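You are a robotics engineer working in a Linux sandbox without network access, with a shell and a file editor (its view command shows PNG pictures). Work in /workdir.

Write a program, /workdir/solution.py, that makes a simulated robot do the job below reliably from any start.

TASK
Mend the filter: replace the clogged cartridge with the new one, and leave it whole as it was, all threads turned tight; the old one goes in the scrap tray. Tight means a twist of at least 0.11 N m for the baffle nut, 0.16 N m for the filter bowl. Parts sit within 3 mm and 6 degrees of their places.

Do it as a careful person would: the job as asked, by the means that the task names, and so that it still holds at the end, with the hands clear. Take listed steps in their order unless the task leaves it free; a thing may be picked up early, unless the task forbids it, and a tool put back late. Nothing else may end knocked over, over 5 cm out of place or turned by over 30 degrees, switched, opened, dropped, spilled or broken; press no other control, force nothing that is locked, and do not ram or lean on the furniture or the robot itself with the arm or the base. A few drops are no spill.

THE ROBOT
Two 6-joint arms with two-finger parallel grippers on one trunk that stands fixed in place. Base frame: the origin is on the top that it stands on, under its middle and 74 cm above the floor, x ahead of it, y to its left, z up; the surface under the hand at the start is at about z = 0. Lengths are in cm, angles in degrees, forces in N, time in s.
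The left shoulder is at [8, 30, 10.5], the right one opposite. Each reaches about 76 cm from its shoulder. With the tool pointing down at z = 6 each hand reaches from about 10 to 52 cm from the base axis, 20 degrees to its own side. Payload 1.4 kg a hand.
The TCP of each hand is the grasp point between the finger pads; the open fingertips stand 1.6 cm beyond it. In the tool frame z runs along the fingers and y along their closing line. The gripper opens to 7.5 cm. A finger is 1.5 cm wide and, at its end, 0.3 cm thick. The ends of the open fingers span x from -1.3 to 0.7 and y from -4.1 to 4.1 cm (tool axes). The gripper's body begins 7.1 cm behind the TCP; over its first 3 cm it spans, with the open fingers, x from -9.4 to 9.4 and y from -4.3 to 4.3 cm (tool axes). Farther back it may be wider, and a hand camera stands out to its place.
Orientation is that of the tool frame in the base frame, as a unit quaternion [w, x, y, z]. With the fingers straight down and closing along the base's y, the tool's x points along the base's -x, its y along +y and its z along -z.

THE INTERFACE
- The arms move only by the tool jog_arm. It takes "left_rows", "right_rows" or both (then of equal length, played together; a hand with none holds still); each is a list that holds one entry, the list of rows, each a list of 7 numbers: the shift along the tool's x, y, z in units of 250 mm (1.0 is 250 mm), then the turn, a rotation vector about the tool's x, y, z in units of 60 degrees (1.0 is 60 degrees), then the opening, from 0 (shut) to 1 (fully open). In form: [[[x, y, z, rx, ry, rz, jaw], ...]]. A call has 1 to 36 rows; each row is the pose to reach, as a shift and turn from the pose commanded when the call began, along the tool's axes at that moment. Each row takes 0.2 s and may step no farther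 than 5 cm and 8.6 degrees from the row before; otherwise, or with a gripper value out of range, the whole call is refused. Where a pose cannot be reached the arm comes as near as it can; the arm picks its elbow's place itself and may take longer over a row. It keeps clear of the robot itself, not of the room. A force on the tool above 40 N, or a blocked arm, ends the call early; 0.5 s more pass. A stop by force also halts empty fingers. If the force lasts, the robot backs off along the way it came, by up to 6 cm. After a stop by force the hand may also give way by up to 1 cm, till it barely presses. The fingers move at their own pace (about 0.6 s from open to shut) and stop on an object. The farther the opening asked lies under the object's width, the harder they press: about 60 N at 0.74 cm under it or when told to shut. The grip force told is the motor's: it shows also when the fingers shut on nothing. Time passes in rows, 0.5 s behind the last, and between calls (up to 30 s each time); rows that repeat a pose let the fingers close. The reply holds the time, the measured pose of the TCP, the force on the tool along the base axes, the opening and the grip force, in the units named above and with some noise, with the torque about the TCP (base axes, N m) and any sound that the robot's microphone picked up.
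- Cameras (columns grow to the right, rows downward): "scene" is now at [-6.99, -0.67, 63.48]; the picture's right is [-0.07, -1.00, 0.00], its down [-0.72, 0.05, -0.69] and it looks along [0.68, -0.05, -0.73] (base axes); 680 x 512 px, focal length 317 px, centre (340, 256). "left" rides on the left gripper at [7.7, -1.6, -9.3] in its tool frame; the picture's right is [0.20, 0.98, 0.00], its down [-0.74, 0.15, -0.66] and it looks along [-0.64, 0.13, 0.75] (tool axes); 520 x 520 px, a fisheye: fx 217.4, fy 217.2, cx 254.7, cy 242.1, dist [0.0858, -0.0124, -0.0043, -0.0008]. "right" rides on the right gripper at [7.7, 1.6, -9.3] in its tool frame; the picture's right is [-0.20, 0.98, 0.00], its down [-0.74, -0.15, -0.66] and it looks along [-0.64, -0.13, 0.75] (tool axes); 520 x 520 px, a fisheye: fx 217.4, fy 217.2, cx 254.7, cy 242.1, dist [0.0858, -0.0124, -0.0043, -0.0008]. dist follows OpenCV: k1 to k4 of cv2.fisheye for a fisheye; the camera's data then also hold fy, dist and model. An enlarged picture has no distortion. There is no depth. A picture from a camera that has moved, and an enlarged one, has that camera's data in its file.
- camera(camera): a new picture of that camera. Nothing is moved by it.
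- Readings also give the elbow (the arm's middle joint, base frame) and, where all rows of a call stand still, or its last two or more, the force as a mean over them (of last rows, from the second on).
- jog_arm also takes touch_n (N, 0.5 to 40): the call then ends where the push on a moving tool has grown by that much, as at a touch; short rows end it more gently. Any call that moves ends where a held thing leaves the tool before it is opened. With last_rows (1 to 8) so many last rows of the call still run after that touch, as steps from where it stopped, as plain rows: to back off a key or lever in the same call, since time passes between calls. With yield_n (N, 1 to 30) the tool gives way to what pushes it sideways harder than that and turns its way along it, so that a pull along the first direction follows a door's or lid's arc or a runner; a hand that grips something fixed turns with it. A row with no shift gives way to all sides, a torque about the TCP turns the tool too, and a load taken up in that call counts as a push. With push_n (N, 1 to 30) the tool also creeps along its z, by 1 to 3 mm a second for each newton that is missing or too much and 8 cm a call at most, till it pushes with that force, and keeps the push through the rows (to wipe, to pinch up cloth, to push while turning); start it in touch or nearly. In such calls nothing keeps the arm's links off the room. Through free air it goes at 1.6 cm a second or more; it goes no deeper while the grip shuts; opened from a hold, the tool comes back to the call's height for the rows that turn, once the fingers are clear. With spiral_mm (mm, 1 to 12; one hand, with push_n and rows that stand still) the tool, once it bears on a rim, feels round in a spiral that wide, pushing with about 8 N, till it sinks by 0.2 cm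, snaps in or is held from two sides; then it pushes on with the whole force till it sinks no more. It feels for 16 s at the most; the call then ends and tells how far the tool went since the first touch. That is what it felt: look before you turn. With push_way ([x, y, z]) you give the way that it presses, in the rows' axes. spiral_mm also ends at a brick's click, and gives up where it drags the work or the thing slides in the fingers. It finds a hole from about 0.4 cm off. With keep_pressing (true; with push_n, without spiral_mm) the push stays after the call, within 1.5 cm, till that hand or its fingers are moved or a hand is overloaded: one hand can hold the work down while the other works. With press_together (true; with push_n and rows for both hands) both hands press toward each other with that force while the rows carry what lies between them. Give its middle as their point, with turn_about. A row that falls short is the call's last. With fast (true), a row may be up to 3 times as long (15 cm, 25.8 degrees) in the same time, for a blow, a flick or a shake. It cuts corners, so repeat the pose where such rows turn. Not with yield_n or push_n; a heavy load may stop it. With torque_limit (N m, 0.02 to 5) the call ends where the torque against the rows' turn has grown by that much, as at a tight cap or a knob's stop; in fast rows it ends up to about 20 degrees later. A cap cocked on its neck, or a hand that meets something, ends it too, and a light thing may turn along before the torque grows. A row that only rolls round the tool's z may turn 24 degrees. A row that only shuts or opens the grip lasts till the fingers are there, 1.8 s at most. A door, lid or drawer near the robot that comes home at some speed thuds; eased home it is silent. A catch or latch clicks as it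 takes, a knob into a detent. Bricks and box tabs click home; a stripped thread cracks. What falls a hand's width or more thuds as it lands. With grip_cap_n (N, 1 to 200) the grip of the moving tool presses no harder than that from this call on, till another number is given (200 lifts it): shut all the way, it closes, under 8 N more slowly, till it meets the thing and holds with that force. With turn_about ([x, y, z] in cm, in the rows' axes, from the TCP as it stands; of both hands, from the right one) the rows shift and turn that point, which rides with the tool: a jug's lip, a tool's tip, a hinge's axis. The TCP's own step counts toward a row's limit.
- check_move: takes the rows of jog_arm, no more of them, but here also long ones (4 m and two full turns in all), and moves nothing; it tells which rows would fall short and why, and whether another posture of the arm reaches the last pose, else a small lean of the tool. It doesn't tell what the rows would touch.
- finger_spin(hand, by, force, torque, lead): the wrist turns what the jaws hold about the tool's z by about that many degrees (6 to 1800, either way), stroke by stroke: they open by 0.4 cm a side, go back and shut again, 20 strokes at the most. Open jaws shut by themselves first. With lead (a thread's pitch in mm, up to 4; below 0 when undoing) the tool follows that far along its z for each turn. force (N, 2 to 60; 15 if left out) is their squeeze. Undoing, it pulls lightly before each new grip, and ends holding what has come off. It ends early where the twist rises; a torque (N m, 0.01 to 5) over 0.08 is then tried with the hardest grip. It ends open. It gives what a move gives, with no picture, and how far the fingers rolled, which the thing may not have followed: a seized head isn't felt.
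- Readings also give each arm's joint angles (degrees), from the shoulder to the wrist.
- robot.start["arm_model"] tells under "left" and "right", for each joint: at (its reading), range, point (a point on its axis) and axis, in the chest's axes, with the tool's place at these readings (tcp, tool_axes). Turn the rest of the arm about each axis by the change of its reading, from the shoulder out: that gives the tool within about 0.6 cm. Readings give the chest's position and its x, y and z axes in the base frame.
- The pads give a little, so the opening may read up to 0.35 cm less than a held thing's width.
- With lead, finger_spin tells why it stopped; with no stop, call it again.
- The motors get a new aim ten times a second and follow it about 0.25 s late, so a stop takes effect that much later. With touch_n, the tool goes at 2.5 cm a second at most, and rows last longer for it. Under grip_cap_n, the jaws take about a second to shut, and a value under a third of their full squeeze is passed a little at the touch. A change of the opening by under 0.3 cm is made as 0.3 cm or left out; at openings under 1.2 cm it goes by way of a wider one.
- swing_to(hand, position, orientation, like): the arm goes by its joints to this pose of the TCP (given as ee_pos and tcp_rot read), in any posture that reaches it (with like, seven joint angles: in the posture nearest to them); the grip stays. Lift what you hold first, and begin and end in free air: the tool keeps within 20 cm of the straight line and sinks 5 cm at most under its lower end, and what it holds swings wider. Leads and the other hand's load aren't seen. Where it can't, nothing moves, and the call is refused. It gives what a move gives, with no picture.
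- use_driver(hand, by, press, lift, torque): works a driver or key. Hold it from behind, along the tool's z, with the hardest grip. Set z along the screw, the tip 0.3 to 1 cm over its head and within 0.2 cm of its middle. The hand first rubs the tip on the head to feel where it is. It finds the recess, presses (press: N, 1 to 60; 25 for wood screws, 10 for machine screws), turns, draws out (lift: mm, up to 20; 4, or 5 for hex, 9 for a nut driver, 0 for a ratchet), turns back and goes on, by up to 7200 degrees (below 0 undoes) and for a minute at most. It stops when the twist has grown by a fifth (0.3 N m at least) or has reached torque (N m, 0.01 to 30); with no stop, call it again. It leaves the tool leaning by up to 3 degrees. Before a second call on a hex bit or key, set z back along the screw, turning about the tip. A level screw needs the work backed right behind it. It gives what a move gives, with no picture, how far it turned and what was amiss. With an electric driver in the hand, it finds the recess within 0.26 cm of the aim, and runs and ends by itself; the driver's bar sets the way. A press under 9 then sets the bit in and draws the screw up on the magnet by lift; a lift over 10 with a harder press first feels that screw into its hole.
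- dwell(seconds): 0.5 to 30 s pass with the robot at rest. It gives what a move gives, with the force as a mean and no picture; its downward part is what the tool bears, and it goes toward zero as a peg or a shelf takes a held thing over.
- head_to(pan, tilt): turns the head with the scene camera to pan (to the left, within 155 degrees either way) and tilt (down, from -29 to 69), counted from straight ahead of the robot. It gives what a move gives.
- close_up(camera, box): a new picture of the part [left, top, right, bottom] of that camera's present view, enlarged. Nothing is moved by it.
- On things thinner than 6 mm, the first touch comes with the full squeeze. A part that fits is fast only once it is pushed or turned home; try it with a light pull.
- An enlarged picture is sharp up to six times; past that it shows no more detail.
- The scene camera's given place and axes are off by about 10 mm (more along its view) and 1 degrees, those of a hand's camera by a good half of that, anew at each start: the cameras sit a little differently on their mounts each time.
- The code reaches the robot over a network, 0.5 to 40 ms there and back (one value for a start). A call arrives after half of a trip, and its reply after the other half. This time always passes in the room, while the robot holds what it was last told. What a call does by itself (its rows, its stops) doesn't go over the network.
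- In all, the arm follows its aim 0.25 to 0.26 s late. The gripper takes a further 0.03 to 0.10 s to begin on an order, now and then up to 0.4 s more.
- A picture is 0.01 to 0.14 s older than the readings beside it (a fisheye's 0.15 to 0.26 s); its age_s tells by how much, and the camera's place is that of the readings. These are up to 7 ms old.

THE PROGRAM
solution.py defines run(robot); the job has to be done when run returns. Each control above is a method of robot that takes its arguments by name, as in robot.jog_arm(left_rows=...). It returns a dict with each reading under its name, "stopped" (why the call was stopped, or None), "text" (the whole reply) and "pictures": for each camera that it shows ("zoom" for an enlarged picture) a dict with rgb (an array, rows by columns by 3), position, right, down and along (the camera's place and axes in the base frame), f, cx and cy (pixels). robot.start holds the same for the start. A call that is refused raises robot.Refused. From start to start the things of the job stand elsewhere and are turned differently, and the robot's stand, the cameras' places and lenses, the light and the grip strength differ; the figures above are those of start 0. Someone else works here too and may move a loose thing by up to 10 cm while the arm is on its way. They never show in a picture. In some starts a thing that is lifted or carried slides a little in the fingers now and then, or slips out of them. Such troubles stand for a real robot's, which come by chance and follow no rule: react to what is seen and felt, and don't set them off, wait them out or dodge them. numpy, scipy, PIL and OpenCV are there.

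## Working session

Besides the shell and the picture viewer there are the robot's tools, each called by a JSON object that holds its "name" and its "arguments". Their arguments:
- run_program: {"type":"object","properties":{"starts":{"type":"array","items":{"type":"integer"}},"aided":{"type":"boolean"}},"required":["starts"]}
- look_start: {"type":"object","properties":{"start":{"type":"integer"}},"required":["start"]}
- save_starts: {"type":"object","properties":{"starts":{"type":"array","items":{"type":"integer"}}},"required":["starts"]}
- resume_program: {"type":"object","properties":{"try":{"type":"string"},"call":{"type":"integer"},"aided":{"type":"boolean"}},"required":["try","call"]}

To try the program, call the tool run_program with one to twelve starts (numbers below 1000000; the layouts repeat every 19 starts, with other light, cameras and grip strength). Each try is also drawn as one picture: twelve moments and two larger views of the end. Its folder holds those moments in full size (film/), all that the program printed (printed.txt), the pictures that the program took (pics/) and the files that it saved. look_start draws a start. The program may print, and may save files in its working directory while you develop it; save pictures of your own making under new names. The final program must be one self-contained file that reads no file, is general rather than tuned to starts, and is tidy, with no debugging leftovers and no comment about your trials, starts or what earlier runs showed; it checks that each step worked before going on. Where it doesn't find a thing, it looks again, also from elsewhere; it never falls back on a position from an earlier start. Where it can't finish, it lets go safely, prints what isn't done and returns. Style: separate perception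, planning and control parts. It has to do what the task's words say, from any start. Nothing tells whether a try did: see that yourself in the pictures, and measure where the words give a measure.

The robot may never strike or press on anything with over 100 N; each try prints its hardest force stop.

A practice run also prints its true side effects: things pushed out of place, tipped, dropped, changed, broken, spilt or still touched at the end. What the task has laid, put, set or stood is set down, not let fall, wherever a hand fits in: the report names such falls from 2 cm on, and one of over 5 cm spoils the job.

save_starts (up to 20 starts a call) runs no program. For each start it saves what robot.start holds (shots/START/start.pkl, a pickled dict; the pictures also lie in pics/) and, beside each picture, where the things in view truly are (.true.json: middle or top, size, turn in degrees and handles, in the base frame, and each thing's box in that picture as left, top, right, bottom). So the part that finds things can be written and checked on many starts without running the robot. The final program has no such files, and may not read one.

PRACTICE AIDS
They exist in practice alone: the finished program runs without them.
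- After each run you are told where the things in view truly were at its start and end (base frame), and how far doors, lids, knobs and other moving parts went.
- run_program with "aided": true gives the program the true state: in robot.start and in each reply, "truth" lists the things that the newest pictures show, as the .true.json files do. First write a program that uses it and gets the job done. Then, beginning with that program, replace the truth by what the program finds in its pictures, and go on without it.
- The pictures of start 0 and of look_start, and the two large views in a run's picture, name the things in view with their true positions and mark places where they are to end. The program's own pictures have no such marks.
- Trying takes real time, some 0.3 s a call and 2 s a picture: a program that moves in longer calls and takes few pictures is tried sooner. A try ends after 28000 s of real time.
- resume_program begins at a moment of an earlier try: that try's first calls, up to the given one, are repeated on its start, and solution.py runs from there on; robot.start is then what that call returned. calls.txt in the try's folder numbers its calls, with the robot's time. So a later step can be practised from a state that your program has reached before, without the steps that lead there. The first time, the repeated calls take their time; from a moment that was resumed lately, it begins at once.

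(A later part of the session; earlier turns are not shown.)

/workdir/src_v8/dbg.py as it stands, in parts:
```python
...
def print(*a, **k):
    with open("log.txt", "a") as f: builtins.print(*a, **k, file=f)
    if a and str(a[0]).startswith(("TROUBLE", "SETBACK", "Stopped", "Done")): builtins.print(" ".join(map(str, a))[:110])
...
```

{"name": "run_program", "arguments": {"starts": [152,153,154,155,156,157,158,159,160,161,162,163]}}

```text
start 152: the program ran to its end; ended at 1253 s after 646 calls; force stops 0; side effects: none; picture: runs/071_start152/film.png
truly, at the start (base frame, cm): cartridge middle [31.7, -8.8, 2.5], turned -68.0 degrees; baffle nut middle [34.0, -1.0, 9.0], turned -90.0 degrees; filter bowl middle [34.0, -1.0, 9.0], turned -90.0 degrees; bowl guard middle [34.0, -1.0, 7.9], turned -90.0 degrees; scrap tray top [37.8, 9.0, 1.2], turned 4.0 degrees; grey t-shirt middle [30.7, 46.7, 4.4], its own corners (two of the hem, then the upper outer ends) [[31.6, 37.3, 0.4], [28.8, 47.7, 0.2], [43.6, 38.6, 1.2], [24.8, 39.8, 0.1]], the middle of its top edge [34.0, 57.7, 0.4], 12% lying open; scrap tray middle [37.8, 9.0, 2.2], turned 4.0 degrees; yellow cloth middle [26.6, -48.0, 1.7], its own corners [[36.7, -45.4, 0.8], [34.6, -53.5, 0.1], [21.4, -51.5, 0.1], [21.7, -37.9, 0.1]], 29% lying open; filter head middle [34.0, -1.0, 5.2], turned -90.0 degrees; filter leaflet middle [58.8, -4.7, 13.3], turned -90.0 degrees; filter service board middle [34.0, -1.0, 1.0], turned -90.0 degrees
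truly, at the end (base frame, cm): cartridge middle [34.0, -1.1, 6.6], turned -92.0 degrees; baffle nut middle [34.0, -1.1, 9.0], turned 85.0 degrees; filter bowl middle [34.0, -1.1, 9.0], turned 84.0 degrees; bowl guard middle [34.0, -1.1, 7.9], turned -89.0 degrees; clogged cartridge middle [37.9, 9.2, 2.9], turned -104.0 degrees; scrap tray top [37.8, 9.0, 1.2], turned 4.0 degrees; grey t-shirt middle [30.7, 46.7, 4.4], its own corners (two of the hem, then the upper outer ends) [[31.6, 37.3, 0.4], [28.8, 47.7, 0.2], [43.6, 38.6, 1.2], [24.8, 39.8, 0.1]], the middle of its top edge [34.0, 57.7, 0.4], 12% lying open; yellow cloth middle [26.6, -48.0, 1.7], its own corners [[36.7, -45.4, 0.8], [34.6, -53.5, 0.1], [21.4, -51.5, 0.1], [21.7, -37.9, 0.1]], 29% lying open; scrap tray middle [37.8, 9.0, 2.2], turned 4.0 degrees; filter head middle [34.0, -1.1, 5.2], turned -90.0 degrees; filter service board middle [34.0, -1.0, 1.0], turned -90.0 degrees; folded grey t-shirt middle [15.4, 73.1, 2.9], turned -89.0 degrees; folded grey t-shirt middle [15.9, 73.7, 1.0], turned -91.0 degrees; filter leaflet middle [58.8, -4.7, 13.3], turned -90.0 degrees
Done: the filter is mended.

start 153: the program ran to its end; ended at 1183 s after 598 calls; force stops 0; side effects: none; picture: runs/071_start153/film.png
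truly, at the start (base frame, cm): cartridge middle [29.5, 12.0, 2.5], turned -21.0 degrees; baffle nut middle [29.0, 4.0, 9.0], turned -90.0 degrees; filter bowl middle [29.0, 4.0, 9.0], turned -90.0 degrees; bowl guard middle [29.0, 4.0, 7.9], turned -90.0 degrees; scrap tray top [33.5, -13.5, 1.2], turned -90.0 degrees; scrap tray middle [33.5, -13.5, 2.2], turned -90.0 degrees; yellow cloth middle [21.6, -43.0, 1.7], its own corners [[31.7, -40.4, 0.8], [29.6, -48.5, 0.1], [16.4, -46.5, 0.1], [16.7, -32.9, 0.1]], 29% lying open; filter leaflet middle [53.1, 6.9, 13.3], turned -87.0 degrees; grey t-shirt middle [25.7, 51.7, 4.4], its own corners (two of the hem, then the upper outer ends) [[26.6, 42.3, 0.4], [23.8, 52.7, 0.2], [38.6, 43.6, 1.2], [19.8, 44.8, 0.1]], the middle of its top edge [29.0, 62.7, 0.4], 12% lying open; filter head middle [29.0, 4.0, 5.2], turned -90.0 degrees; filter service board middle [29.0, 4.0, 1.0], turned -90.0 degrees
truly, at the end (base frame, cm): cartridge middle [29.0, 3.9, 6.6], turned 15.0 degrees; baffle nut middle [29.0, 4.0, 9.0], turned 70.0 degrees; filter bowl middle [29.0, 4.0, 9.0], turned 88.0 degrees; bowl guard middle [29.0, 4.0, 7.9], turned -90.0 degrees; clogged cartridge middle [33.4, -13.5, 2.9], turned -148.0 degrees; scrap tray top [33.5, -13.5, 1.2], turned -90.0 degrees; yellow cloth middle [21.6, -43.0, 1.7], its own corners [[31.7, -40.4, 0.8], [29.6, -48.5, 0.1], [16.4, -46.5, 0.1], [16.7, -32.9, 0.1]], 29% lying open; grey t-shirt middle [25.7, 51.7, 4.4], its own corners (two of the hem, then the upper outer ends) [[26.6, 42.3, 0.4], [23.8, 52.7, 0.2], [38.6, 43.6, 1.2], [19.8, 44.8, 0.1]], the middle of its top edge [29.0, 62.7, 0.4], 12% lying open; scrap tray middle [33.5, -13.5, 2.2], turned -90.0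 degrees; filter head middle [29.0, 4.0, 5.2], turned -91.0 degrees; filter leaflet middle [53.1, 6.9, 13.3], turned -87.0 degrees; filter service board middle [29.0, 4.0, 1.0], turned -90.0 degrees
Done: the filter is mended.

start 154: the program ran to its end; ended at 1213 s after 641 calls; force stops 0; side effects: none; picture: runs/071_start154/film.png
truly, at the start (base frame, cm): cartridge middle [40.6, 22.6, 2.5], turned -75.0 degrees; baffle nut middle [34.0, 14.0, 9.0], turned -90.0 degrees; filter bowl middle [34.0, 14.0, 9.0], turned -90.0 degrees; bowl guard middle [34.0, 14.0, 7.9], turned -90.0 degrees; clogged cartridge middle [34.0, 14.0, 6.6], turned -90.0 degrees; scrap tray top [38.5, -3.5, 1.2], turned -90.0 degrees; yellow cloth middle [26.6, -33.0, 1.7], its own corners [[36.7, -30.4, 0.8], [34.6, -38.5, 0.1], [21.4, -36.5, 0.1], [21.7, -22.9, 0.1]], 29% lying open; filter head middle [34.0, 14.0, 5.2], turned -90.0 degrees; filter service board middle [34.0, 14.0, 1.0], turned -90.0 degrees; scrap tray middle [38.5, -3.5, 2.2], turned -90.0 degrees; filter leaflet middle [60.6, 9.4, 13.3], turned -91.0 degrees; grey t-shirt middle [30.7, 61.7, 4.4], its own corners (two of the hem, then the upper outer ends) [[31.6, 52.3, 0.4], [28.8, 62.7, 0.2], [43.6, 53.6, 1.2], [24.8, 54.8, 0.1]], the middle of its top edge [34.0, 72.7, 0.4], 12% lying open
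truly, at the end (base frame, cm): cartridge middle [34.0, 13.9, 6.6], turned -123.0 degrees; baffle nut middle [34.0, 14.0, 9.0], turned 74.0 degrees; filter bowl middle [34.0, 14.0, 9.0], turned 86.0 degrees; bowl guard middle [34.0, 14.0, 7.9], turned -89.0 degrees; clogged cartridge middle [38.2, -3.4, 2.9], turned -68.0 degrees; scrap tray top [38.5, -3.5, 1.2], turned -90.0 degrees; yellow cloth middle [26.6, -33.0, 1.7], its own corners [[36.7, -30.4, 0.8], [34.6, -38.5, 0.1], [21.4, -36.5, 0.1], [21.7, -22.9, 0.1]], 29% lying open; grey t-shirt middle [30.7, 61.7, 4.4], its own corners (two of the hem, then the upper outer ends) [[31.6, 52.3, 0.4], [28.8, 62.7, 0.2], [43.6, 53.6, 1.2], [24.8, 54.8, 0.1]], the middle of its top edge [34.0, 72.7, 0.4], 12% lying open; filter head middle [34.0, 14.0, 5.2], turned -90.0 degrees; filter service board middle [34.0, 14.0, 1.0], turned -90.0 degrees; scrap tray middle [38.5, -3.5, 2.2], turned -90.0 degrees; filter leaflet middle [60.6, 9.4, 13.3], turned -91.0 degrees
Done: the filter is mended.

start 155: the program ran to its end; ended at 1191 s after 619 calls; force stops 0; side effects: none; picture: runs/071_start155/film.png
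truly, at the start (base frame, cm): cartridge middle [36.1, 12.8, 2.5], turned -68.0 degrees; baffle nut middle [34.0, 4.0, 9.0], turned -90.0 degrees; filter bowl middle [34.0, 4.0, 9.0], turned -90.0 degrees; bowl guard middle [34.0, 4.0, 7.9], turned -90.0 degrees; scrap tray top [38.5, -13.5, 1.2], turned -90.0 degrees; scrap tray middle [38.5, -13.5, 2.2], turned -90.0 degrees; yellow cloth middle [26.6, -43.0, 1.7], its own corners [[36.7, -40.4, 0.8], [34.6, -48.5, 0.1], [21.4, -46.5, 0.1], [21.7, -32.9, 0.1]], 29% lying open; grey t-shirt middle [30.7, 51.7, 4.4], its own corners (two of the hem, then the upper outer ends) [[31.6, 42.3, 0.4], [28.8, 52.7, 0.2], [43.6, 43.6, 1.2], [24.8, 44.8, 0.1]], the middle of its top edge [34.0, 62.7, 0.4], 12% lying open; filter head middle [34.0, 4.0, 5.2], turned -90.0 degrees; filter service board middle [34.0, 4.0, 1.0], turned -90.0 degrees; filter leaflet middle [60.2, -1.9, 13.3], turned -95.0 degrees
truly, at the end (base frame, cm): cartridge middle [34.1, 4.0, 6.6], turned -142.0 degrees; baffle nut middle [34.0, 4.0, 9.0], turned 86.0 degrees; filter bowl middle [34.0, 4.0, 9.0], turned 96.0 degrees; bowl guard middle [34.0, 4.0, 7.9], turned -89.0 degrees; clogged cartridge middle [38.3, -13.6, 2.9], turned -129.0 degrees; scrap tray top [38.5, -13.5, 1.2], turned -90.0 degrees; yellow cloth middle [26.6, -43.0, 1.7], its own corners [[36.7, -40.4, 0.8], [34.6, -48.5, 0.1], [21.4, -46.5, 0.1], [21.7, -32.9, 0.1]], 29% lying open; grey t-shirt middle [30.7, 51.7, 4.4], its own corners (two of the hem, then the upper outer ends) [[31.6, 42.3, 0.4], [28.8, 52.7, 0.2], [43.6, 43.6, 1.2], [24.8, 44.8, 0.1]], the middle of its top edge [34.0, 62.7, 0.4], 12% lying open; scrap tray middle [38.5, -13.5, 2.2], turned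 -90.0 degrees; filter head middle [34.0, 4.0, 5.2], turned -90.0 degrees; filter service board middle [34.0, 4.0, 1.0], turned -90.0 degrees
Done: the filter is mended.

start 156: the program ran to its end; ended at 1236 s after 638 calls; force stops 0; side effects: none; picture: runs/071_start156/film.png
truly, at the start (base frame, cm): cartridge middle [29.8, 14.2, 2.5], turned -107.0 degrees; baffle nut middle [34.0, -1.0, 9.0], turned -90.0 degrees; filter bowl middle [34.0, -1.0, 9.0], turned -90.0 degrees; bowl guard middle [34.0, -1.0, 7.9], turned -90.0 degrees; scrap tray top [38.5, -18.5, 1.2], turned -90.0 degrees; scrap tray middle [38.5, -18.5, 2.2], turned -90.0 degrees; grey t-shirt middle [30.7, 46.7, 4.4], its own corners (two of the hem, then the upper outer ends) [[31.6, 37.3, 0.4], [28.8, 47.7, 0.2], [43.6, 38.6, 1.2], [24.8, 39.8, 0.1]], the middle of its top edge [34.0, 57.7, 0.4], 12% lying open; yellow cloth middle [26.6, -48.0, 1.7], its own corners [[36.7, -45.4, 0.8], [34.6, -53.5, 0.1], [21.4, -51.5, 0.1], [21.7, -37.9, 0.1]], 29% lying open; filter leaflet middle [60.0, -6.9, 13.3], turned -86.0 degrees; filter head middle [34.0, -1.0, 5.2], turned -90.0 degrees; filter service board middle [34.0, -1.0, 1.0], turned -90.0 degrees
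truly, at the end (base frame, cm): cartridge middle [34.0, -1.1, 6.6], turned -121.0 degrees; baffle nut middle [34.0, -1.1, 9.0], turned 74.0 degrees; filter bowl middle [34.0, -1.1, 9.0], turned 85.0 degrees; bowl guard middle [34.0, -1.1, 7.9], turned -91.0 degrees; clogged cartridge middle [38.2, -18.5, 2.9], turned -129.0 degrees; scrap tray top [38.5, -18.5, 1.2], turned -90.0 degrees; grey t-shirt middle [30.7, 46.7, 4.4], its own corners (two of the hem, then the upper outer ends) [[31.6, 37.3, 0.4], [28.8, 47.7, 0.2], [43.6, 38.6, 1.2], [24.8, 39.8, 0.1]], the middle of its top edge [34.0, 57.7, 0.4], 12% lying open; yellow cloth middle [26.6, -48.0, 1.7], its own corners [[36.7, -45.4, 0.8], [34.6, -53.5, 0.1], [21.4, -51.5, 0.1], [21.7, -37.9, 0.1]], 29% lying open; scrap tray middle [38.5, -18.5, 2.2], turned -90.0 degrees; filter head middle [34.0, -1.1, 5.2], turned -91.0 degrees; filter service board middle [34.0, -1.0, 1.0], turned -90.0 degrees; filter leaflet middle [60.0, -6.9, 13.3], turned -86.0 degrees
Done: the filter is mended.

start 157: the program ran to its end; ended at 1199 s after 628 calls; force stops 0; side effects: none; picture: runs/071_start157/film.png
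truly, at the start (base frame, cm): cartridge middle [30.3, 26.2, 2.5], turned 45.0 degrees; baffle nut middle [34.0, 14.0, 9.0], turned -90.0 degrees; filter bowl middle [34.0, 14.0, 9.0], turned -90.0 degrees; bowl guard middle [34.0, 14.0, 7.9], turned -90.0 degrees; clogged cartridge middle [34.0, 14.0, 6.6], turned -90.0 degrees; scrap tray top [38.5, -3.5, 1.2], turned -90.0 degrees; yellow cloth middle [26.6, -33.0, 1.7], its own corners [[36.7, -30.4, 0.8], [34.6, -38.5, 0.1], [21.4, -36.5, 0.1], [21.7, -22.9, 0.1]], 29% lying open; filter head middle [34.0, 14.0, 5.2], turned -90.0 degrees; filter service board middle [34.0, 14.0, 1.0], turned -90.0 degrees; filter leaflet middle [58.2, 7.7, 13.3], turned -93.0 degrees; scrap tray middle [38.5, -3.5, 2.2], turned -90.0 degrees; grey t-shirt middle [30.7, 61.7, 4.4], its own corners (two of the hem, then the upper outer ends) [[31.6, 52.3, 0.4], [28.8, 62.7, 0.2], [43.6, 53.6, 1.2], [24.8, 54.8, 0.1]], the middle of its top edge [34.0, 72.7, 0.4], 12% lying open
truly, at the end (base frame, cm): cartridge middle [34.0, 13.9, 6.6], turned 38.0 degrees; baffle nut middle [34.0, 14.0, 9.0], turned 68.0 degrees; filter bowl middle [34.0, 14.0, 9.0], turned 92.0 degrees; bowl guard middle [34.0, 14.0, 7.9], turned -89.0 degrees; clogged cartridge middle [38.4, -3.5, 2.9], turned -59.0 degrees; scrap tray top [38.5, -3.5, 1.2], turned -90.0 degrees; yellow cloth middle [26.6, -33.0, 1.7], its own corners [[36.7, -30.4, 0.8], [34.6, -38.5, 0.1], [21.4, -36.5, 0.1], [21.7, -22.9, 0.1]], 29% lying open; grey t-shirt middle [30.7, 61.7, 4.4], its own corners (two of the hem, then the upper outer ends) [[31.6, 52.3, 0.4], [28.8, 62.7, 0.2], [43.6, 53.6, 1.2], [24.8, 54.8, 0.1]], the middle of its top edge [34.0, 72.7, 0.4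], 12% lying open; filter head middle [34.0, 14.0, 5.2], turned -90.0 degrees; filter service board middle [34.0, 14.0, 1.0], turned -90.0 degrees; scrap tray middle [38.5, -3.5, 2.2], turned -90.0 degrees; filter leaflet middle [58.2, 7.7, 13.3], turned -93.0 degrees
Done: the filter is mended.

start 158: the program ran to its end; ended at 1202 s after 625 calls; force stops 0; side effects: none; picture: runs/071_start158/film.png
truly, at the start (base frame, cm): cartridge middle [36.8, 20.2, 2.5], turned -144.0 degrees; baffle nut middle [34.0, 4.0, 9.0], turned -90.0 degrees; filter bowl middle [34.0, 4.0, 9.0], turned -90.0 degrees; bowl guard middle [34.0, 4.0, 7.9], turned -90.0 degrees; scrap tray top [38.5, -13.5, 1.2], turned -90.0 degrees; scrap tray middle [38.5, -13.5, 2.2], turned -90.0 degrees; yellow cloth middle [26.6, -43.0, 1.7], its own corners [[36.7, -40.4, 0.8], [34.6, -48.5, 0.1], [21.4, -46.5, 0.1], [21.7, -32.9, 0.1]], 29% lying open; grey t-shirt middle [30.7, 51.7, 4.4], its own corners (two of the hem, then the upper outer ends) [[31.6, 42.3, 0.4], [28.8, 52.7, 0.2], [43.6, 43.6, 1.2], [24.8, 44.8, 0.1]], the middle of its top edge [34.0, 62.7, 0.4], 12% lying open; filter head middle [34.0, 4.0, 5.2], turned -90.0 degrees; filter service board middle [34.0, 4.0, 1.0], turned -90.0 degrees; filter leaflet middle [56.6, -0.9, 13.3], turned -89.0 degrees
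truly, at the end (base frame, cm): cartridge middle [34.0, 3.9, 6.6], turned -167.0 degrees; baffle nut middle [34.0, 3.9, 9.0], turned 79.0 degrees; filter bowl middle [34.0, 3.9, 9.0], turned 97.0 degrees; bowl guard middle [34.0, 3.9, 7.9], turned -89.0 degrees; clogged cartridge middle [38.4, -13.7, 2.9], turned -127.0 degrees; scrap tray top [38.5, -13.5, 1.2], turned -90.0 degrees; yellow cloth middle [26.6, -43.0, 1.7], its own corners [[36.7, -40.4, 0.8], [34.6, -48.5, 0.1], [21.4, -46.5, 0.1], [21.7, -32.9, 0.1]], 29% lying open; grey t-shirt middle [30.7, 51.7, 4.4], its own corners (two of the hem, then the upper outer ends) [[31.6, 42.3, 0.4], [28.8, 52.7, 0.2], [43.6, 43.6, 1.2], [24.8, 44.8, 0.1]], the middle of its top edge [34.0, 62.7, 0.4], 12% lying open; scrap tray middle [38.5, -13.5, 2.2], turned -90.0 degrees; filter head middle [34.0, 3.9, 5.2], turned -90.0 degrees; filter service board middle [34.0, 4.0, 1.0], turned -90.0 degrees
Done: the filter is mended.

start 159: the program ran to its end; ended at 1205 s after 630 calls; force stops 0; side effects: none; picture: runs/071_start159/film.png
truly, at the start (base frame, cm): cartridge middle [26.5, 16.0, 2.5], turned 137.0 degrees; baffle nut middle [29.0, 4.0, 9.0], turned -90.0 degrees; filter bowl middle [29.0, 4.0, 9.0], turned -90.0 degrees; bowl guard middle [29.0, 4.0, 7.9], turned -90.0 degrees; scrap tray top [33.5, -13.5, 1.2], turned -90.0 degrees; scrap tray middle [33.5, -13.5, 2.2], turned -90.0 degrees; yellow cloth middle [21.6, -43.0, 1.7], its own corners [[31.7, -40.4, 0.8], [29.6, -48.5, 0.1], [16.4, -46.5, 0.1], [16.7, -32.9, 0.1]], 29% lying open; filter leaflet middle [51.5, -4.9, 13.3], turned -90.0 degrees; grey t-shirt middle [25.7, 51.7, 4.4], its own corners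 (two of the hem, then the upper outer ends) [[26.6, 42.3, 0.4], [23.8, 52.7, 0.2], [38.6, 43.6, 1.2], [19.8, 44.8, 0.1]], the middle of its top edge [29.0, 62.7, 0.4], 12% lying open; filter head middle [29.0, 4.0, 5.2], turned -90.0 degrees; filter service board middle [29.0, 4.0, 1.0], turned -90.0 degrees
truly, at the end (base frame, cm): cartridge middle [29.0, 4.0, 6.6], turned 125.0 degrees; baffle nut middle [29.0, 4.0, 9.0], turned 71.0 degrees; filter bowl middle [29.0, 4.0, 9.0], turned 82.0 degrees; bowl guard middle [29.0, 4.0, 7.9], turned -86.0 degrees; clogged cartridge middle [33.2, -13.5, 2.9], turned -132.0 degrees; scrap tray top [33.5, -13.5, 1.2], turned -90.0 degrees; grey t-shirt middle [25.7, 51.7, 4.4], its own corners (two of the hem, then the upper outer ends) [[26.6, 42.3, 0.4], [23.8, 52.7, 0.2], [38.6, 43.6, 1.2], [19.8, 44.8, 0.1]], the middle of its top edge [29.0, 62.7, 0.4], 12% lying open; yellow cloth middle [21.6, -43.0, 1.7], its own corners [[31.7, -40.4, 0.8], [29.6, -48.5, 0.1], [16.4, -46.5, 0.1], [16.7, -32.9, 0.1]], 29% lying open; scrap tray middle [33.5, -13.5, 2.2], turned -90.0 degrees; filter leaflet middle [51.5, -4.9, 13.3], turned -90.0 degrees; filter head middle [29.0, 4.0, 5.2], turned -91.0 degrees; filter service board middle [29.0, 4.0, 1.0], turned -90.0 degrees
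Done: the filter is mended.

start 160: the program ran to its end; ended at 1233 s after 641 calls; force stops 0; side effects: none; picture: runs/071_start160/film.png
truly, at the start (base frame, cm): cartridge middle [33.9, 17.4, 2.5], turned -106.0 degrees; baffle nut middle [34.0, 4.0, 9.0], turned -90.0 degrees; filter bowl middle [34.0, 4.0, 9.0], turned -90.0 degrees; bowl guard middle [34.0, 4.0, 7.9], turned -90.0 degrees; clogged cartridge middle [34.0, 4.0, 6.6], turned -90.0 degrees; scrap tray top [38.5, -13.5, 1.2], turned -90.0 degrees; scrap tray middle [38.5, -13.5, 2.2], turned -90.0 degrees; yellow cloth middle [26.6, -43.0, 1.7], its own corners [[36.7, -40.4, 0.8], [34.6, -48.5, 0.1], [21.4, -46.5, 0.1], [21.7, -32.9, 0.1]], 29% lying open; grey t-shirt middle [30.7, 51.7, 4.4], its own corners (two of the hem, then the upper outer ends) [[31.6, 42.3, 0.4], [28.8, 52.7, 0.2], [43.6, 43.6, 1.2], [24.8, 44.8, 0.1]], the middle of its top edge [34.0, 62.7, 0.4], 12% lying open; filter head middle [34.0, 4.0, 5.2], turned -90.0 degrees; filter service board middle [34.0, 4.0, 1.0], turned -90.0 degrees; filter leaflet middle [60.5, 3.1, 13.3], turned -95.0 degrees
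truly, at the end (base frame, cm): cartridge middle [34.0, 3.9, 6.6], turned 144.0 degrees; baffle nut middle [34.0, 4.0, 9.0], turned 65.0 degrees; filter bowl middle [34.0, 4.0, 9.0], turned 98.0 degrees; bowl guard middle [34.0, 4.0, 7.9], turned -94.0 degrees; clogged cartridge middle [38.4, -13.6, 2.9], turned -143.0 degrees; scrap tray top [38.5, -13.5, 1.2], turned -90.0 degrees; yellow cloth middle [26.6, -43.0, 1.7], its own corners [[36.7, -40.4, 0.8], [34.6, -48.5, 0.1], [21.4, -46.5, 0.1], [21.7, -32.9, 0.1]], 29% lying open; grey t-shirt middle [30.7, 51.7, 4.4], its own corners (two of the hem, then the upper outer ends) [[31.6, 42.3, 0.4], [28.8, 52.7, 0.2], [43.6, 43.6, 1.2], [24.8, 44.8, 0.1]], the middle of its top edge [34.0, 62.7, 0.4], 12% lying open; scrap tray middle [38.5, -13.5, 2.2], turned -90.0 degrees; filter head middle [34.0, 4.0, 5.2], turned -91.0 degrees; filter service board middle [34.0, 4.0, 1.0], turned -90.0 degrees
Done: the filter is mended.

start 161: the program ran to its end; ended at 1172 s after 605 calls; force stops 0; side effects: none; picture: runs/071_start161/film.png
truly, at the start (base frame, cm): cartridge middle [35.8, -2.8, 2.5], turned -113.0 degrees; baffle nut middle [29.0, 4.0, 9.0], turned -90.0 degrees; filter bowl middle [29.0, 4.0, 9.0], turned -90.0 degrees; bowl guard middle [29.0, 4.0, 7.9], turned -90.0 degrees; scrap tray top [33.5, -13.5, 1.2], turned -90.0 degrees; scrap tray middle [33.5, -13.5, 2.2], turned -90.0 degrees; yellow cloth middle [21.6, -43.0, 1.7], its own corners [[31.7, -40.4, 0.8], [29.6, -48.5, 0.1], [16.4, -46.5, 0.1], [16.7, -32.9, 0.1]], 29% lying open; filter leaflet middle [52.2, -6.7, 13.3], turned -91.0 degrees; grey t-shirt middle [25.7, 51.7, 4.4], its own corners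 (two of the hem, then the upper outer ends) [[26.6, 42.3, 0.4], [23.8, 52.7, 0.2], [38.6, 43.6, 1.2], [19.8, 44.8, 0.1]], the middle of its top edge [29.0, 62.7, 0.4], 12% lying open; filter head middle [29.0, 4.0, 5.2], turned -90.0 degrees; filter service board middle [29.0, 4.0, 1.0], turned -90.0 degrees
truly, at the end (base frame, cm): cartridge middle [29.1, 4.0, 6.6], turned -68.0 degrees; baffle nut middle [29.0, 3.9, 9.0], turned 76.0 degrees; filter bowl middle [29.0, 3.9, 9.0], turned 92.0 degrees; bowl guard middle [29.0, 3.9, 7.9], turned -88.0 degrees; clogged cartridge middle [33.3, -13.5, 2.9], turned -143.0 degrees; scrap tray top [33.5, -13.5, 1.2], turned -90.0 degrees; yellow cloth middle [21.6, -43.0, 1.7], its own corners [[31.7, -40.4, 0.8], [29.6, -48.5, 0.1], [16.4, -46.5, 0.1], [16.7, -32.9, 0.1]], 29% lying open; grey t-shirt middle [25.7, 51.7, 4.4], its own corners (two of the hem, then the upper outer ends) [[26.6, 42.3, 0.4], [23.8, 52.7, 0.2], [38.6, 43.6, 1.2], [19.8, 44.8, 0.1]], the middle of its top edge [29.0, 62.7, 0.4], 12% lying open; scrap tray middle [33.5, -13.5, 2.2], turned -90.0 degrees; filter head middle [29.0, 3.9, 5.2], turned -90.0 degrees; filter service board middle [29.0, 4.0, 1.0], turned -90.0 degrees; filter leaflet middle [52.2, -6.7, 13.3], turned -91.0 degrees
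Done: the filter is mended.

start 162: the program ran to its end; ended at 1193 s after 626 calls; force stops 0; side effects: none; picture: runs/071_start162/film.png
truly, at the start (base frame, cm): cartridge middle [31.1, 16.1, 2.5], turned 132.0 degrees; baffle nut middle [34.0, -1.0, 9.0], turned -90.0 degrees; filter bowl middle [34.0, -1.0, 9.0], turned -90.0 degrees; bowl guard middle [34.0, -1.0, 7.9], turned -90.0 degrees; scrap tray top [38.5, -18.5, 1.2], turned -90.0 degrees; scrap tray middle [38.5, -18.5, 2.2], turned -90.0 degrees; grey t-shirt middle [30.7, 46.7, 4.4], its own corners (two of the hem, then the upper outer ends) [[31.6, 37.3, 0.4], [28.8, 47.7, 0.2], [43.6, 38.6, 1.2], [24.8, 39.8, 0.1]], the middle of its top edge [34.0, 57.7, 0.4], 12% lying open; yellow cloth middle [26.6, -48.0, 1.7], its own corners [[36.7, -45.4, 0.8], [34.6, -53.5, 0.1], [21.4, -51.5, 0.1], [21.7, -37.9, 0.1]], 29% lying open; filter leaflet middle [57.0, 6.3, 13.3], turned -92.0 degrees; filter head middle [34.0, -1.0, 5.2], turned -90.0 degrees; filter service board middle [34.0, -1.0, 1.0], turned -90.0 degrees
truly, at the end (base frame, cm): cartridge middle [34.0, -1.0, 6.6], turned 111.0 degrees; baffle nut middle [34.0, -1.0, 9.0], turned 74.0 degrees; filter bowl middle [34.0, -1.0, 9.0], turned 90.0 degrees; bowl guard middle [34.0, -1.0, 7.9], turned -90.0 degrees; clogged cartridge middle [38.3, -18.6, 2.9], turned -131.0 degrees; scrap tray top [38.5, -18.5, 1.2], turned -90.0 degrees; grey t-shirt middle [30.7, 46.7, 4.4], its own corners (two of the hem, then the upper outer ends) [[31.6, 37.3, 0.4], [28.8, 47.7, 0.2], [43.6, 38.6, 1.2], [24.8, 39.8, 0.1]], the middle of its top edge [34.0, 57.7, 0.4], 12% lying open; yellow cloth middle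 [26.6, -48.0, 1.7], its own corners [[36.7, -45.4, 0.8], [34.6, -53.5, 0.1], [21.4, -51.5, 0.1], [21.7, -37.9, 0.1]], 29% lying open; scrap tray middle [38.5, -18.5, 2.2], turned -90.0 degrees; filter head middle [34.0, -1.0, 5.2], turned -91.0 degrees; filter service board middle [34.0, -1.0, 1.0], turned -90.0 degrees; filter leaflet middle [57.0, 6.3, 13.3], turned -92.0 degrees
Done: the filter is mended.

start 163: the program ran to its end; ended at 1180 s after 604 calls; force stops 0; side effects: none; picture: runs/071_start163/film.png
truly, at the start (base frame, cm): cartridge middle [32.4, 10.7, 2.5], turned -63.0 degrees; baffle nut middle [29.0, -1.0, 9.0], turned -90.0 degrees; filter bowl middle [29.0, -1.0, 9.0], turned -90.0 degrees; bowl guard middle [29.0, -1.0, 7.9], turned -90.0 degrees; scrap tray top [33.5, -18.5, 1.2], turned -90.0 degrees; scrap tray middle [33.5, -18.5, 2.2], turned -90.0 degrees; grey t-shirt middle [25.7, 46.7, 4.4], its own corners (two of the hem, then the upper outer ends) [[26.6, 37.3, 0.4], [23.8, 47.7, 0.2], [38.6, 38.6, 1.2], [19.8, 39.8, 0.1]], the middle of its top edge [29.0, 57.7, 0.4], 12% lying open; yellow cloth middle [21.6, -48.0, 1.7], its own corners [[31.7, -45.4, 0.8], [29.6, -53.5, 0.1], [16.4, -51.5, 0.1], [16.7, -37.9, 0.1]], 29% lying open; filter leaflet middle [54.5, -0.9, 13.3], turned -82.0 degrees; filter head middle [29.0, -1.0, 5.2], turned -90.0 degrees; filter service board middle [29.0, -1.0, 1.0], turned -90.0 degrees
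truly, at the end (base frame, cm): cartridge middle [29.0, -1.0, 6.6], turned -50.0 degrees; baffle nut middle [29.0, -1.0, 9.0], turned 75.0 degrees; filter bowl middle [29.0, -1.0, 9.0], turned 86.0 degrees; bowl guard middle [29.0, -1.0, 7.9], turned -90.0 degrees; clogged cartridge middle [33.4, -18.6, 2.9], turned -136.0 degrees; scrap tray top [33.5, -18.5, 1.2], turned -90.0 degrees; grey t-shirt middle [25.7, 46.7, 4.4], its own corners (two of the hem, then the upper outer ends) [[26.6, 37.3, 0.4], [23.8, 47.7, 0.2], [38.6, 38.6, 1.2], [19.8, 39.8, 0.1]], the middle of its top edge [29.0, 57.7, 0.4], 12% lying open; scrap tray middle [33.5, -18.5, 2.2], turned -90.0 degrees; yellow cloth middle [21.6, -48.0, 1.7], its own corners [[31.7, -45.4, 0.8], [29.6, -53.5, 0.1], [16.4, -51.5, 0.1], [16.7, -37.9, 0.1]], 29% lying open; filter head middle [29.0, -1.0, 5.2], turned -91.0 degrees; filter service board middle [29.0, -1.0, 1.0], turned -90.0 degrees; filter leaflet middle [54.5, -0.9, 13.3], turned -82.0 degrees; folded grey t-shirt middle [10.4, 73.1, 2.9], turned -89.0 degrees
Done: the filter is mended.
```

```bash
cd /workdir; ls runs/071_start152; head -5 runs/071_start152/calls.txt; tail -30 runs/071_start152/calls.txt; cat dev/probe.py; cat dev/probe2.py; cat dev/t60.py | head -40; echo; cat dev/t62.py | head -40
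```

```text
calls.txt
film
film.png
pics
printed.txt
solution.py
1 2.5 s jog_arm
2 4.5 s jog_arm
3 4.5 s close_up
4 7.3 s jog_arm
5 7.3 s camera
617 1204.9 s jog_arm
618 1204.9 s camera
619 1206.3 s jog_arm
620 1207.4 s jog_arm
621 1208.6 s jog_arm
622 1209.7 s jog_arm
623 1214.3 s jog_arm
624 1215.8 s jog_arm
625 1217.4 s jog_arm
626 1219.0 s jog_arm
627 1220.5 s jog_arm
628 1222.1 s jog_arm
629 1223.6 s jog_arm
630 1225.2 s jog_arm
631 1226.7 s jog_arm
632 1228.0 s jog_arm
633 1229.1 s jog_arm
634 1230.3 s jog_arm
635 1231.4 s jog_arm
636 1232.6 s jog_arm
637 1233.7 s jog_arm
638 1234.8 s jog_arm
639 1236.0 s jog_arm
640 1237.1 s jog_arm
641 1238.3 s jog_arm
642 1242.8 s jog_arm
643 1243.8 s jog_arm
644 1245.9 s jog_arm
645 1246.0 s camera
646 1253.2 s jog_arm
def run(robot):
    s = robot.start
    print("at resume:", s["t"], "T", s["left_torque"], "F", s["left_ft_force"], s.get("left_mean force"), "w", s["left_gripper_width"], s["left_finger_force"], s["left_ee_pos"], s["left_tcp_rot"], s.get("stopped"))
    print([l for l in s["text"].split("\n") if "heard" in l or "stop" in l])
    r = robot.camera(camera="left")
    print([(t["name"].split()[-1], t.get("centre"), t.get("yaw"), t.get("tilt")) for t in r.get("truth", []) if t["name"] in ("baffle nut", "cartridge", "filter bowl", "filter head", "bowl guard", "filter service board") and "centre" in t])
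import numpy as np
from scipy.spatial.transform import Rotation
def state(r):
    g = {t["name"]: t for t in r.get("truth", [])}
    f = lambda n: "%s %s y%.0f t%d" % (n.split()[-1][:4], g[n]["centre"], g[n]["yaw"], g[n]["tilt"]) if n in g else "-"
    heard = [l for l in r["text"].split("\n") if "heard" in l]
    return " | ".join(f(n) for n in ("baffle nut", "filter bowl", "filter head")) + " cart y%s F %s tcp %s %s" % (g.get("cartridge", {}).get("yaw"), r.get("left_mean force"), r["left_ee_pos"], heard)
def run(robot):
    r = robot.camera(camera="left")
    w, x, y, z = robot.start["left_tcp_rot"]
    R = Rotation.from_quat([x, y, z, w]).as_matrix()
    for k in range(16):
        d = (R.T @ np.array([0, 0, -0.06]) / 25).tolist()
        r = robot.jog_arm(left_rows=[[d + [0, 0, 0, 0]] * 3])
        print(k, state(r))
import pickle,glob,sys,numpy as np
def load(f):
    with open(f,"rb") as h:
        while True:
            try: yield pickle.load(h)
            except EOFError: return
for d in sorted(sum([glob.glob("/workdir/runs/%s*"%a) for a in sys.argv[1:]],[])):
    out=[];last=None
    try: recs=list((r["t"],r["name"],r["part"],r["truth"]) for r in load(d+"/log.pkl"))
    except FileNotFoundError: continue
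    steps=[l.split() for l in open(d+"/log.txt") if l.startswith("STEP")]
    tb=[float(next(w for w in s if w[0]=="t" and w[1:].isdigit())[1:]) for s in steps if "bowl" in s and "filter" in s and "put_on" in s]
    if not tb: continue
    for t,name,part,tr in recs:
        if t<tb[0]-3 or not tr: continue
        g={x["name"]:x for x in tr}
        v=tuple((g[n]["yaw"] if n in g else None) for n in ("baffle nut","filter bowl"))
        if v[0] is not None and v[0]!=last:
            out.append("t+%.0f %s/%s nut %s"%(t-tb[0],name,part.split()[-1] if part else "",v[0])); last=v[0]
    print(d.split("/")[-1], " | ".join(out))

import pickle,glob,sys,re,numpy as np
def load(f):
    with open(f,"rb") as h:
        while True:
            try: yield pickle.load(h)
            except EOFError: return
def wrap(a): return (a+180)%360-180
# how far each threaded part turns, against the head, after it was tightened
for d in sorted(sum([glob.glob("/workdir/runs/%s*"%a) for a in sys.argv[1:]],[])):
    try: L=open(d+"/log.txt").read().split("\n")
    except FileNotFoundError: continue
    recs=[(r["t"],{x["name"]:x for x in r["truth"]}) for r in load(d+"/log.pkl") if r["truth"]]
    out=[]
    for name in ("baffle nut","filter bowl"):
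        ks=[k for k,l in enumerate(L) if l.startswith("TIGHT "+name)]
        if not ks: continue
        k=ks[-1]; t=float(re.search(r" t(\d+) ",L[k-1])[1]); y=re.search(r" y(-?[\d.]+) t\d+$",L[k-1])
        later=[(tt,g[name]["yaw"],g["filter head"]["yaw"]) for tt,g in recs if tt>t and name in g and "filter head" in g]
        if not later: continue
        out.append("%s %s release %+.0f later %+.0f"%(name.split()[-1],L[k].split("Tz")[1].split()[0],wrap(later[0][1]-float(y[1])) if y else np.nan,wrap(later[-1][1]-later[-1][2]-later[0][1]+later[0][2])))
    print(d.split("/")[-1]," | ".join(out))
```

View /workdir/runs/071_start152/film.png

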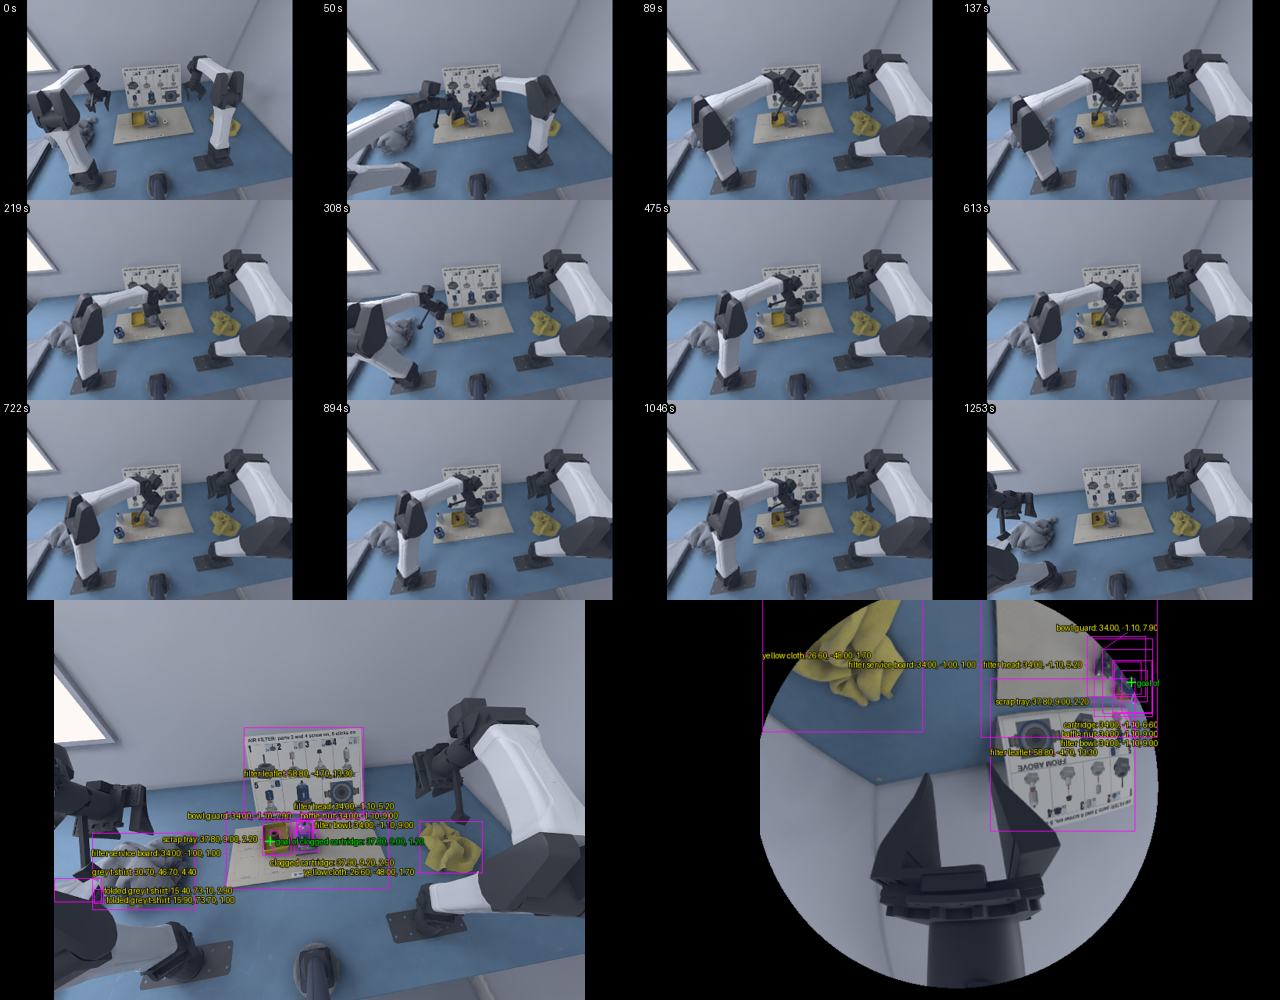

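```bash
cd /workdir; cat > dev/t70.py <<'P'
import sys,glob
# finds the runs of short jog calls that follow a long series of strokes
for d in sorted(glob.glob('/workdir/runs/%s*'%sys.argv[1])):
    rows=[l.split() for l in open(d+'/calls.txt')]
    n=[int(r[0]) for r in rows]; t=[float(r[1]) for r in rows]; k=[r[3] for r in rows]
    dt=[0]+[b-a for a,b in zip(t,t[1:])]
    out=[]
    i=0
    s=''.join('c' if kk!='jog_arm' else ('s' if x<1.45 else ('m' if x<3 else 'L')) for kk,x in zip(k,dt))
    print(d.split('/')[-1]); 
    for a in range(380,len(s),100): print('  ',a+1,s[a:a+100])
P
python3 dev/t70.py 071_start15 | head -40; grep -l "slipped out" runs/0[3-6]*/log.txt | wc -l; grep -h "slipped out" runs/0[3-6]*/log.txt | grep SETBACK | awk '{print $3,$4}' | sort | uniq -c; for f in $(grep -l "slipped out" runs/0[3-6]*/log.txt); do echo $f $(grep -E "^(Done|Stopped)" $f | cut -c1-80); done
```

```text
071_start152
   381 sssssmmmmmmmsssssmmmsssssmmmmsssssmmmmmmmmcsLcssmLsLsLsLsLsLsLsLmLsLsLsLcssLsLsLsLsLsLsLsLmLsLsLsLcs
   481 ssLsLsLsLmLsLmLsLsLsLsLsssssssssscLcmcLsssmsLcmccssLsssscssssmLcsLcsssmLsLmLsLmLsLmLsLmLsLmLsLcssssm
   581 LsLmLsLmLssssssssssssssssmcLcmcmmsLcmcssssLmmmmmmmmssssssssssLsmcL
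071_start153
   381 mssmmmmmmmmcsLcsssLsLsLsLsLsLsLsLsLsLmLsLcssLsLmLsLmLsLmLsLsLsLsLsLcsssLsLsLsLmLsLsLsLmLsLmLssssssss
   481 scLcmcsLsmsLcmccmLsssscsmLcsLcssmLsLmLsLmLsLmLsLmLsLmLsLcssssmLsLmLsLmmssssssssssssmcLcmcmsmsLcmcLmm
   581 mmmmmmsssssssLsmcL
071_start154
   381 csmssssLcmcsssssmmmmmsssmmmmmmmmmcsLcsssLsLmLsLmLsLsLsLmLsLsLsLcssLsLsLsLsLsLmLsLmLsLsLsLcsssssLsLsL
   481 sLmLsLsLsLmLsLmLssssssssssssscLcmcLssmsLcmccmsssLssssscsmmcsLcsmLsLsLsLmLsLmLsLmLsLmLsLcsssLsLmLsLsL
   581 msssssssssssssssmcLcmcmssssmsLcmcsmmmmLmmmmmmmmmssssssssLsmcL
071_start155
   381 LcmcssmmmmssmmmmmmmmmLcsLcsssssLsLsLsLsLsLsLsLsLsLmLsLcsssLsLsLsLsLsLsLsLsLsLsLsLcmLsLsLsLmLsLmLsLsL
   481 sLsLssssssssssscLcmcLsmsLcmccssLsssssscsssmLcsLcsssmLsLmLsLmLsLmLsLmLsLmLsLcsmLsLmLsLmLssssssssssssm
   581 cLcmcmsmsLcmcssssmmmmLmmmmmmmsssssmsmcL
071_start156
   381 ssssmmmsssssmmmmmsssssmmmmmmmmmcsLcsssLsLsLsLsLsLsLsLsLsLmLsLcssLsLsLsLsLsLmLsLsLsLsLsLcssLsLsLsLsLs
   481 LsLsLmLsLsLssssssssssscLcmcssssLmsLcmccmsssLsssscsssmLcsLcmLsLmLsLmLsLmLsLmLsLmLsLcsssmLsLmLsLmLssss
   581 sssssssssssmcLcmcsmsmsLcmcsssssmmmLmmmmmmmmssssssssssLsmcL
071_start157
   381 mcsssssmmmsssssmmmmmmmmmmcsLcssssLsLsLsLmLsLsLsLsLsLsLsLcsssLsLsLsLsLsLmLsLmLsLsLsLcmLsLsLsLsLsLsLsL
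   481 sLsLsLssssssssssssssscLcmcLsmsLcmccssssLsssscsssmLcsLcmLsLmLsLmLsLmLsLsLsLsLsLcsssLsLmLsLsLsssssssss
   581 mssssssssmcLcmcmssmsLcmcLmmmmmmmmssssssssssLsmcL
071_start158
   381 sssmmmmsssssmmmmmmmmmmmcsLcsssLsLmLsLmLsLsLsLmLsLsLsLcssssmLsLmLsLsLsLsLsLmLsLmLsLcsmLsLsLsLsLsLsLsL
   481 sLsLsLssssssssscLcmcLssmsLcmccssssmmmmmssssscssssmLcsLcsssmLsLmLsLmLsLmLsLmLsLsLsLcsmLsLmLsLsLssssss
   581 sssmcLcmcmssssmsLcmcssssLmmmmmmmssssssssLsmcL
071_start159
   381 csssssmmmmsssssmmmmmmmmmcsLcsssssLsLsLsLsLsLmLsLsLsLsLsLcssLsLmLsLsLsLsLsLmLsLmLsLcssmLsLsLsLmLsLsLs
   481 LsLsLsLsssssssssssscLcmcssLsmsLcmccssssLssssssscmLcsLcmLsLmLsLmLsLmLsLmLsLmLsLcssLsLmLsLmLssssssssss
   581 ssssssmcLcLcmcsmssmsLcmcsssmmmmmmmmmmmmmsssssmmmcL
12
      4 bowl guard
      8 filter bowl
runs/031_start6/log.txt
runs/032_start23/log.txt
runs/033_start39/log.txt
runs/035_start59/log.txt Done: the filter is mended.
runs/035_start62/log.txt Done: the filter is mended.
runs/035_start67/log.txt Done: the filter is mended.
runs/053_start82/log.txt Done: the filter is mended.
runs/053_start90/log.txt Done: the filter is mended.
runs/055_start86/log.txt
runs/055_start91/log.txt
runs/057_start101/log.txt Done: the filter is mended.
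runs/057_start99/log.txt Done: the filter is mended.
```

```bash
cd /workdir; cat > dev/t70.py <<'P'
import sys,glob,re
# the last tightening step of the nut and of the bowl: three calls before the look that follows it
for d in sorted(glob.glob('/workdir/runs/%s*'%sys.argv[1])):
    rows=[l.split() for l in open(d+'/calls.txt')]
    t=[float(r[1]) for r in rows]; k=[r[3] for r in rows]
    dt=[0]+[b-a for a,b in zip(t,t[1:])]
    s=''.join('c' if kk!='jog_arm' else ('s' if x<1.45 else ('m' if x<3 else 'L')) for kk,x in zip(k,dt))
    ms=[m for m in re.finditer(r'(?:[sm]L){2,}[sm]{6,}c',s) if m.start()>400]
    print(d.split('/')[-1], [(m.end()-3, t[m.end()-4], m.group()[-26:]) for m in ms])
P
python3 dev/t70.py 071; cmp solution.py dev/solution_v8_final.py && echo same
cat > dev/probe.py <<'P'
def run(robot):
    s = robot.start
    side = "left" if s["left_finger_force"] > s["right_finger_force"] else "right"
    r = robot.camera(camera=side)
    print("t", s["t"], side, "Tz", s[side + "_torque"][2], "w", s[side + "_gripper_width"], "grip", s[side + "_finger_force"],
          [(t["name"].split()[-1], t["centre"][2], t.get("yaw")) for t in r.get("truth", []) if t["name"] in ("baffle nut", "filter bowl", "filter head") and "centre" in t])
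P
cp dev/probe.py solution.py
```

```text
071_start152 [(511, 997.7, 'LmLsLmLsLsLsLsLssssssssssc'), (604, 1181.9, 'sLmLsLmLssssssssssssssssmc')]
071_start153 [(479, 946.8, 'sLmLsLsLsLmLsLmLsssssssssc'), (562, 1121.4, 'mLsLmLsLmmssssssssssssmc')]
071_start154 [(507, 962.3, 'sLsLsLmLsLmLsssssssssssssc'), (595, 1141.7, 'sLmLsLsLmsssssssssssssssmc')]
071_start155 [(493, 951.7, 'mLsLmLsLsLsLsLsssssssssssc'), (578, 1126.1, 'mLsLmLsLmLssssssssssssmc')]
071_start156 [(500, 970.8, 'sLsLsLsLmLsLsLsssssssssssc'), (590, 1158.7, 'LsLmLsLmLsssssssssssssssmc')]
071_start157 [(499, 954.2, 'sLsLsLsLsLsssssssssssssssc'), (588, 1134.6, 'mLsLsLsssssssssmssssssssmc')]
071_start158 [(493, 954.6, 'sLsLsLsLsLsLsLsLsssssssssc'), (582, 1134.1, 'mLsLmLsLsLsssssssssmc')]
071_start159 [(497, 957.2, 'LsLsLsLsLsLsLssssssssssssc'), (585, 1132.9, 'sLmLsLmLssssssssssssssssmc')]
071_start160 [(509, 980.9, 'LsLsLmLsLsLsLmLssssssssssc'), (595, 1157.4, 'mLsLmLsLmLssssssssssmc')]
071_start161 [(479, 934.2, 'sLsLsLsLsLsLsLsssssssssssc'), (565, 1106.8, 'mLsLmLsLmmssssssssssssssmc')]
071_start162 [(506, 961.8, 'mLsLsLsLsLsLmLsssssssssssc'), (586, 1127.3, 'mLsLmLsLmLssssssssmc')]
071_start163 [(480, 939.5, 'LsLsLsLmLsLsLssssssssssssc'), (563, 1112.3, 'sLmLsLmLssssssssssssssssmc')]
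same
```

{"name": "resume_program", "arguments": {"try": "071_start152", "call": 511, "aided": true}}

```text
start 152: the program ran to its end; ended at 998 s after 1 calls; force stops 0; side effects: filter baffle is still touched; picture: runs/072_start152/film.png
truly, at the start (base frame, cm): cartridge middle [31.7, -8.8, 2.5], turned -68.0 degrees; baffle nut middle [34.0, -1.0, 9.0], turned -90.0 degrees; filter bowl middle [34.0, -1.0, 9.0], turned -90.0 degrees; bowl guard middle [34.0, -1.0, 7.9], turned -90.0 degrees; scrap tray top [37.8, 9.0, 1.2], turned 4.0 degrees; grey t-shirt middle [30.7, 46.7, 4.4], its own corners (two of the hem, then the upper outer ends) [[31.6, 37.3, 0.4], [28.8, 47.7, 0.2], [43.6, 38.6, 1.2], [24.8, 39.8, 0.1]], the middle of its top edge [34.0, 57.7, 0.4], 12% lying open; scrap tray middle [37.8, 9.0, 2.2], turned 4.0 degrees; yellow cloth middle [26.6, -48.0, 1.7], its own corners [[36.7, -45.4, 0.8], [34.6, -53.5, 0.1], [21.4, -51.5, 0.1], [21.7, -37.9, 0.1]], 29% lying open; filter head middle [34.0, -1.0, 5.2], turned -90.0 degrees; filter leaflet middle [58.8, -4.7, 13.3], turned -90.0 degrees; filter service board middle [34.0, -1.0, 1.0], turned -90.0 degrees
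truly, at the end (base frame, cm): cartridge middle [34.0, -1.0, 6.6], turned -92.0 degrees; baffle nut middle [34.0, -1.0, 9.1], turned 84.0 degrees; filter bowl middle [38.5, 20.4, 5.5], turned 84.0 degrees; bowl guard middle [28.2, 20.1, 3.7], turned -67.0 degrees; clogged cartridge middle [37.9, 9.2, 2.9], turned -104.0 degrees; scrap tray top [37.8, 9.0, 1.2], turned 4.0 degrees; filter head middle [34.0, -1.0, 5.2], turned -91.0 degrees; filter service board middle [34.0, -1.0, 1.0], turned -90.0 degrees; scrap tray middle [37.8, 9.0, 2.2], turned 4.0 degrees; filter leaflet middle [58.8, -4.7, 13.3], turned -90.0 degrees; yellow cloth middle [26.6, -48.0, 1.7], its own corners [[36.7, -45.4, 0.8], [34.6, -53.5, 0.1], [21.4, -51.5, 0.1], [21.7, -37.9, 0.1]], 29% lying open
t 997.7 left Tz 0.36 w 2.32 grip 42.1 [('nut', 9.1, 84.0), ('bowl', 5.5, 84.0), ('head', 5.2, -91.0)]
```

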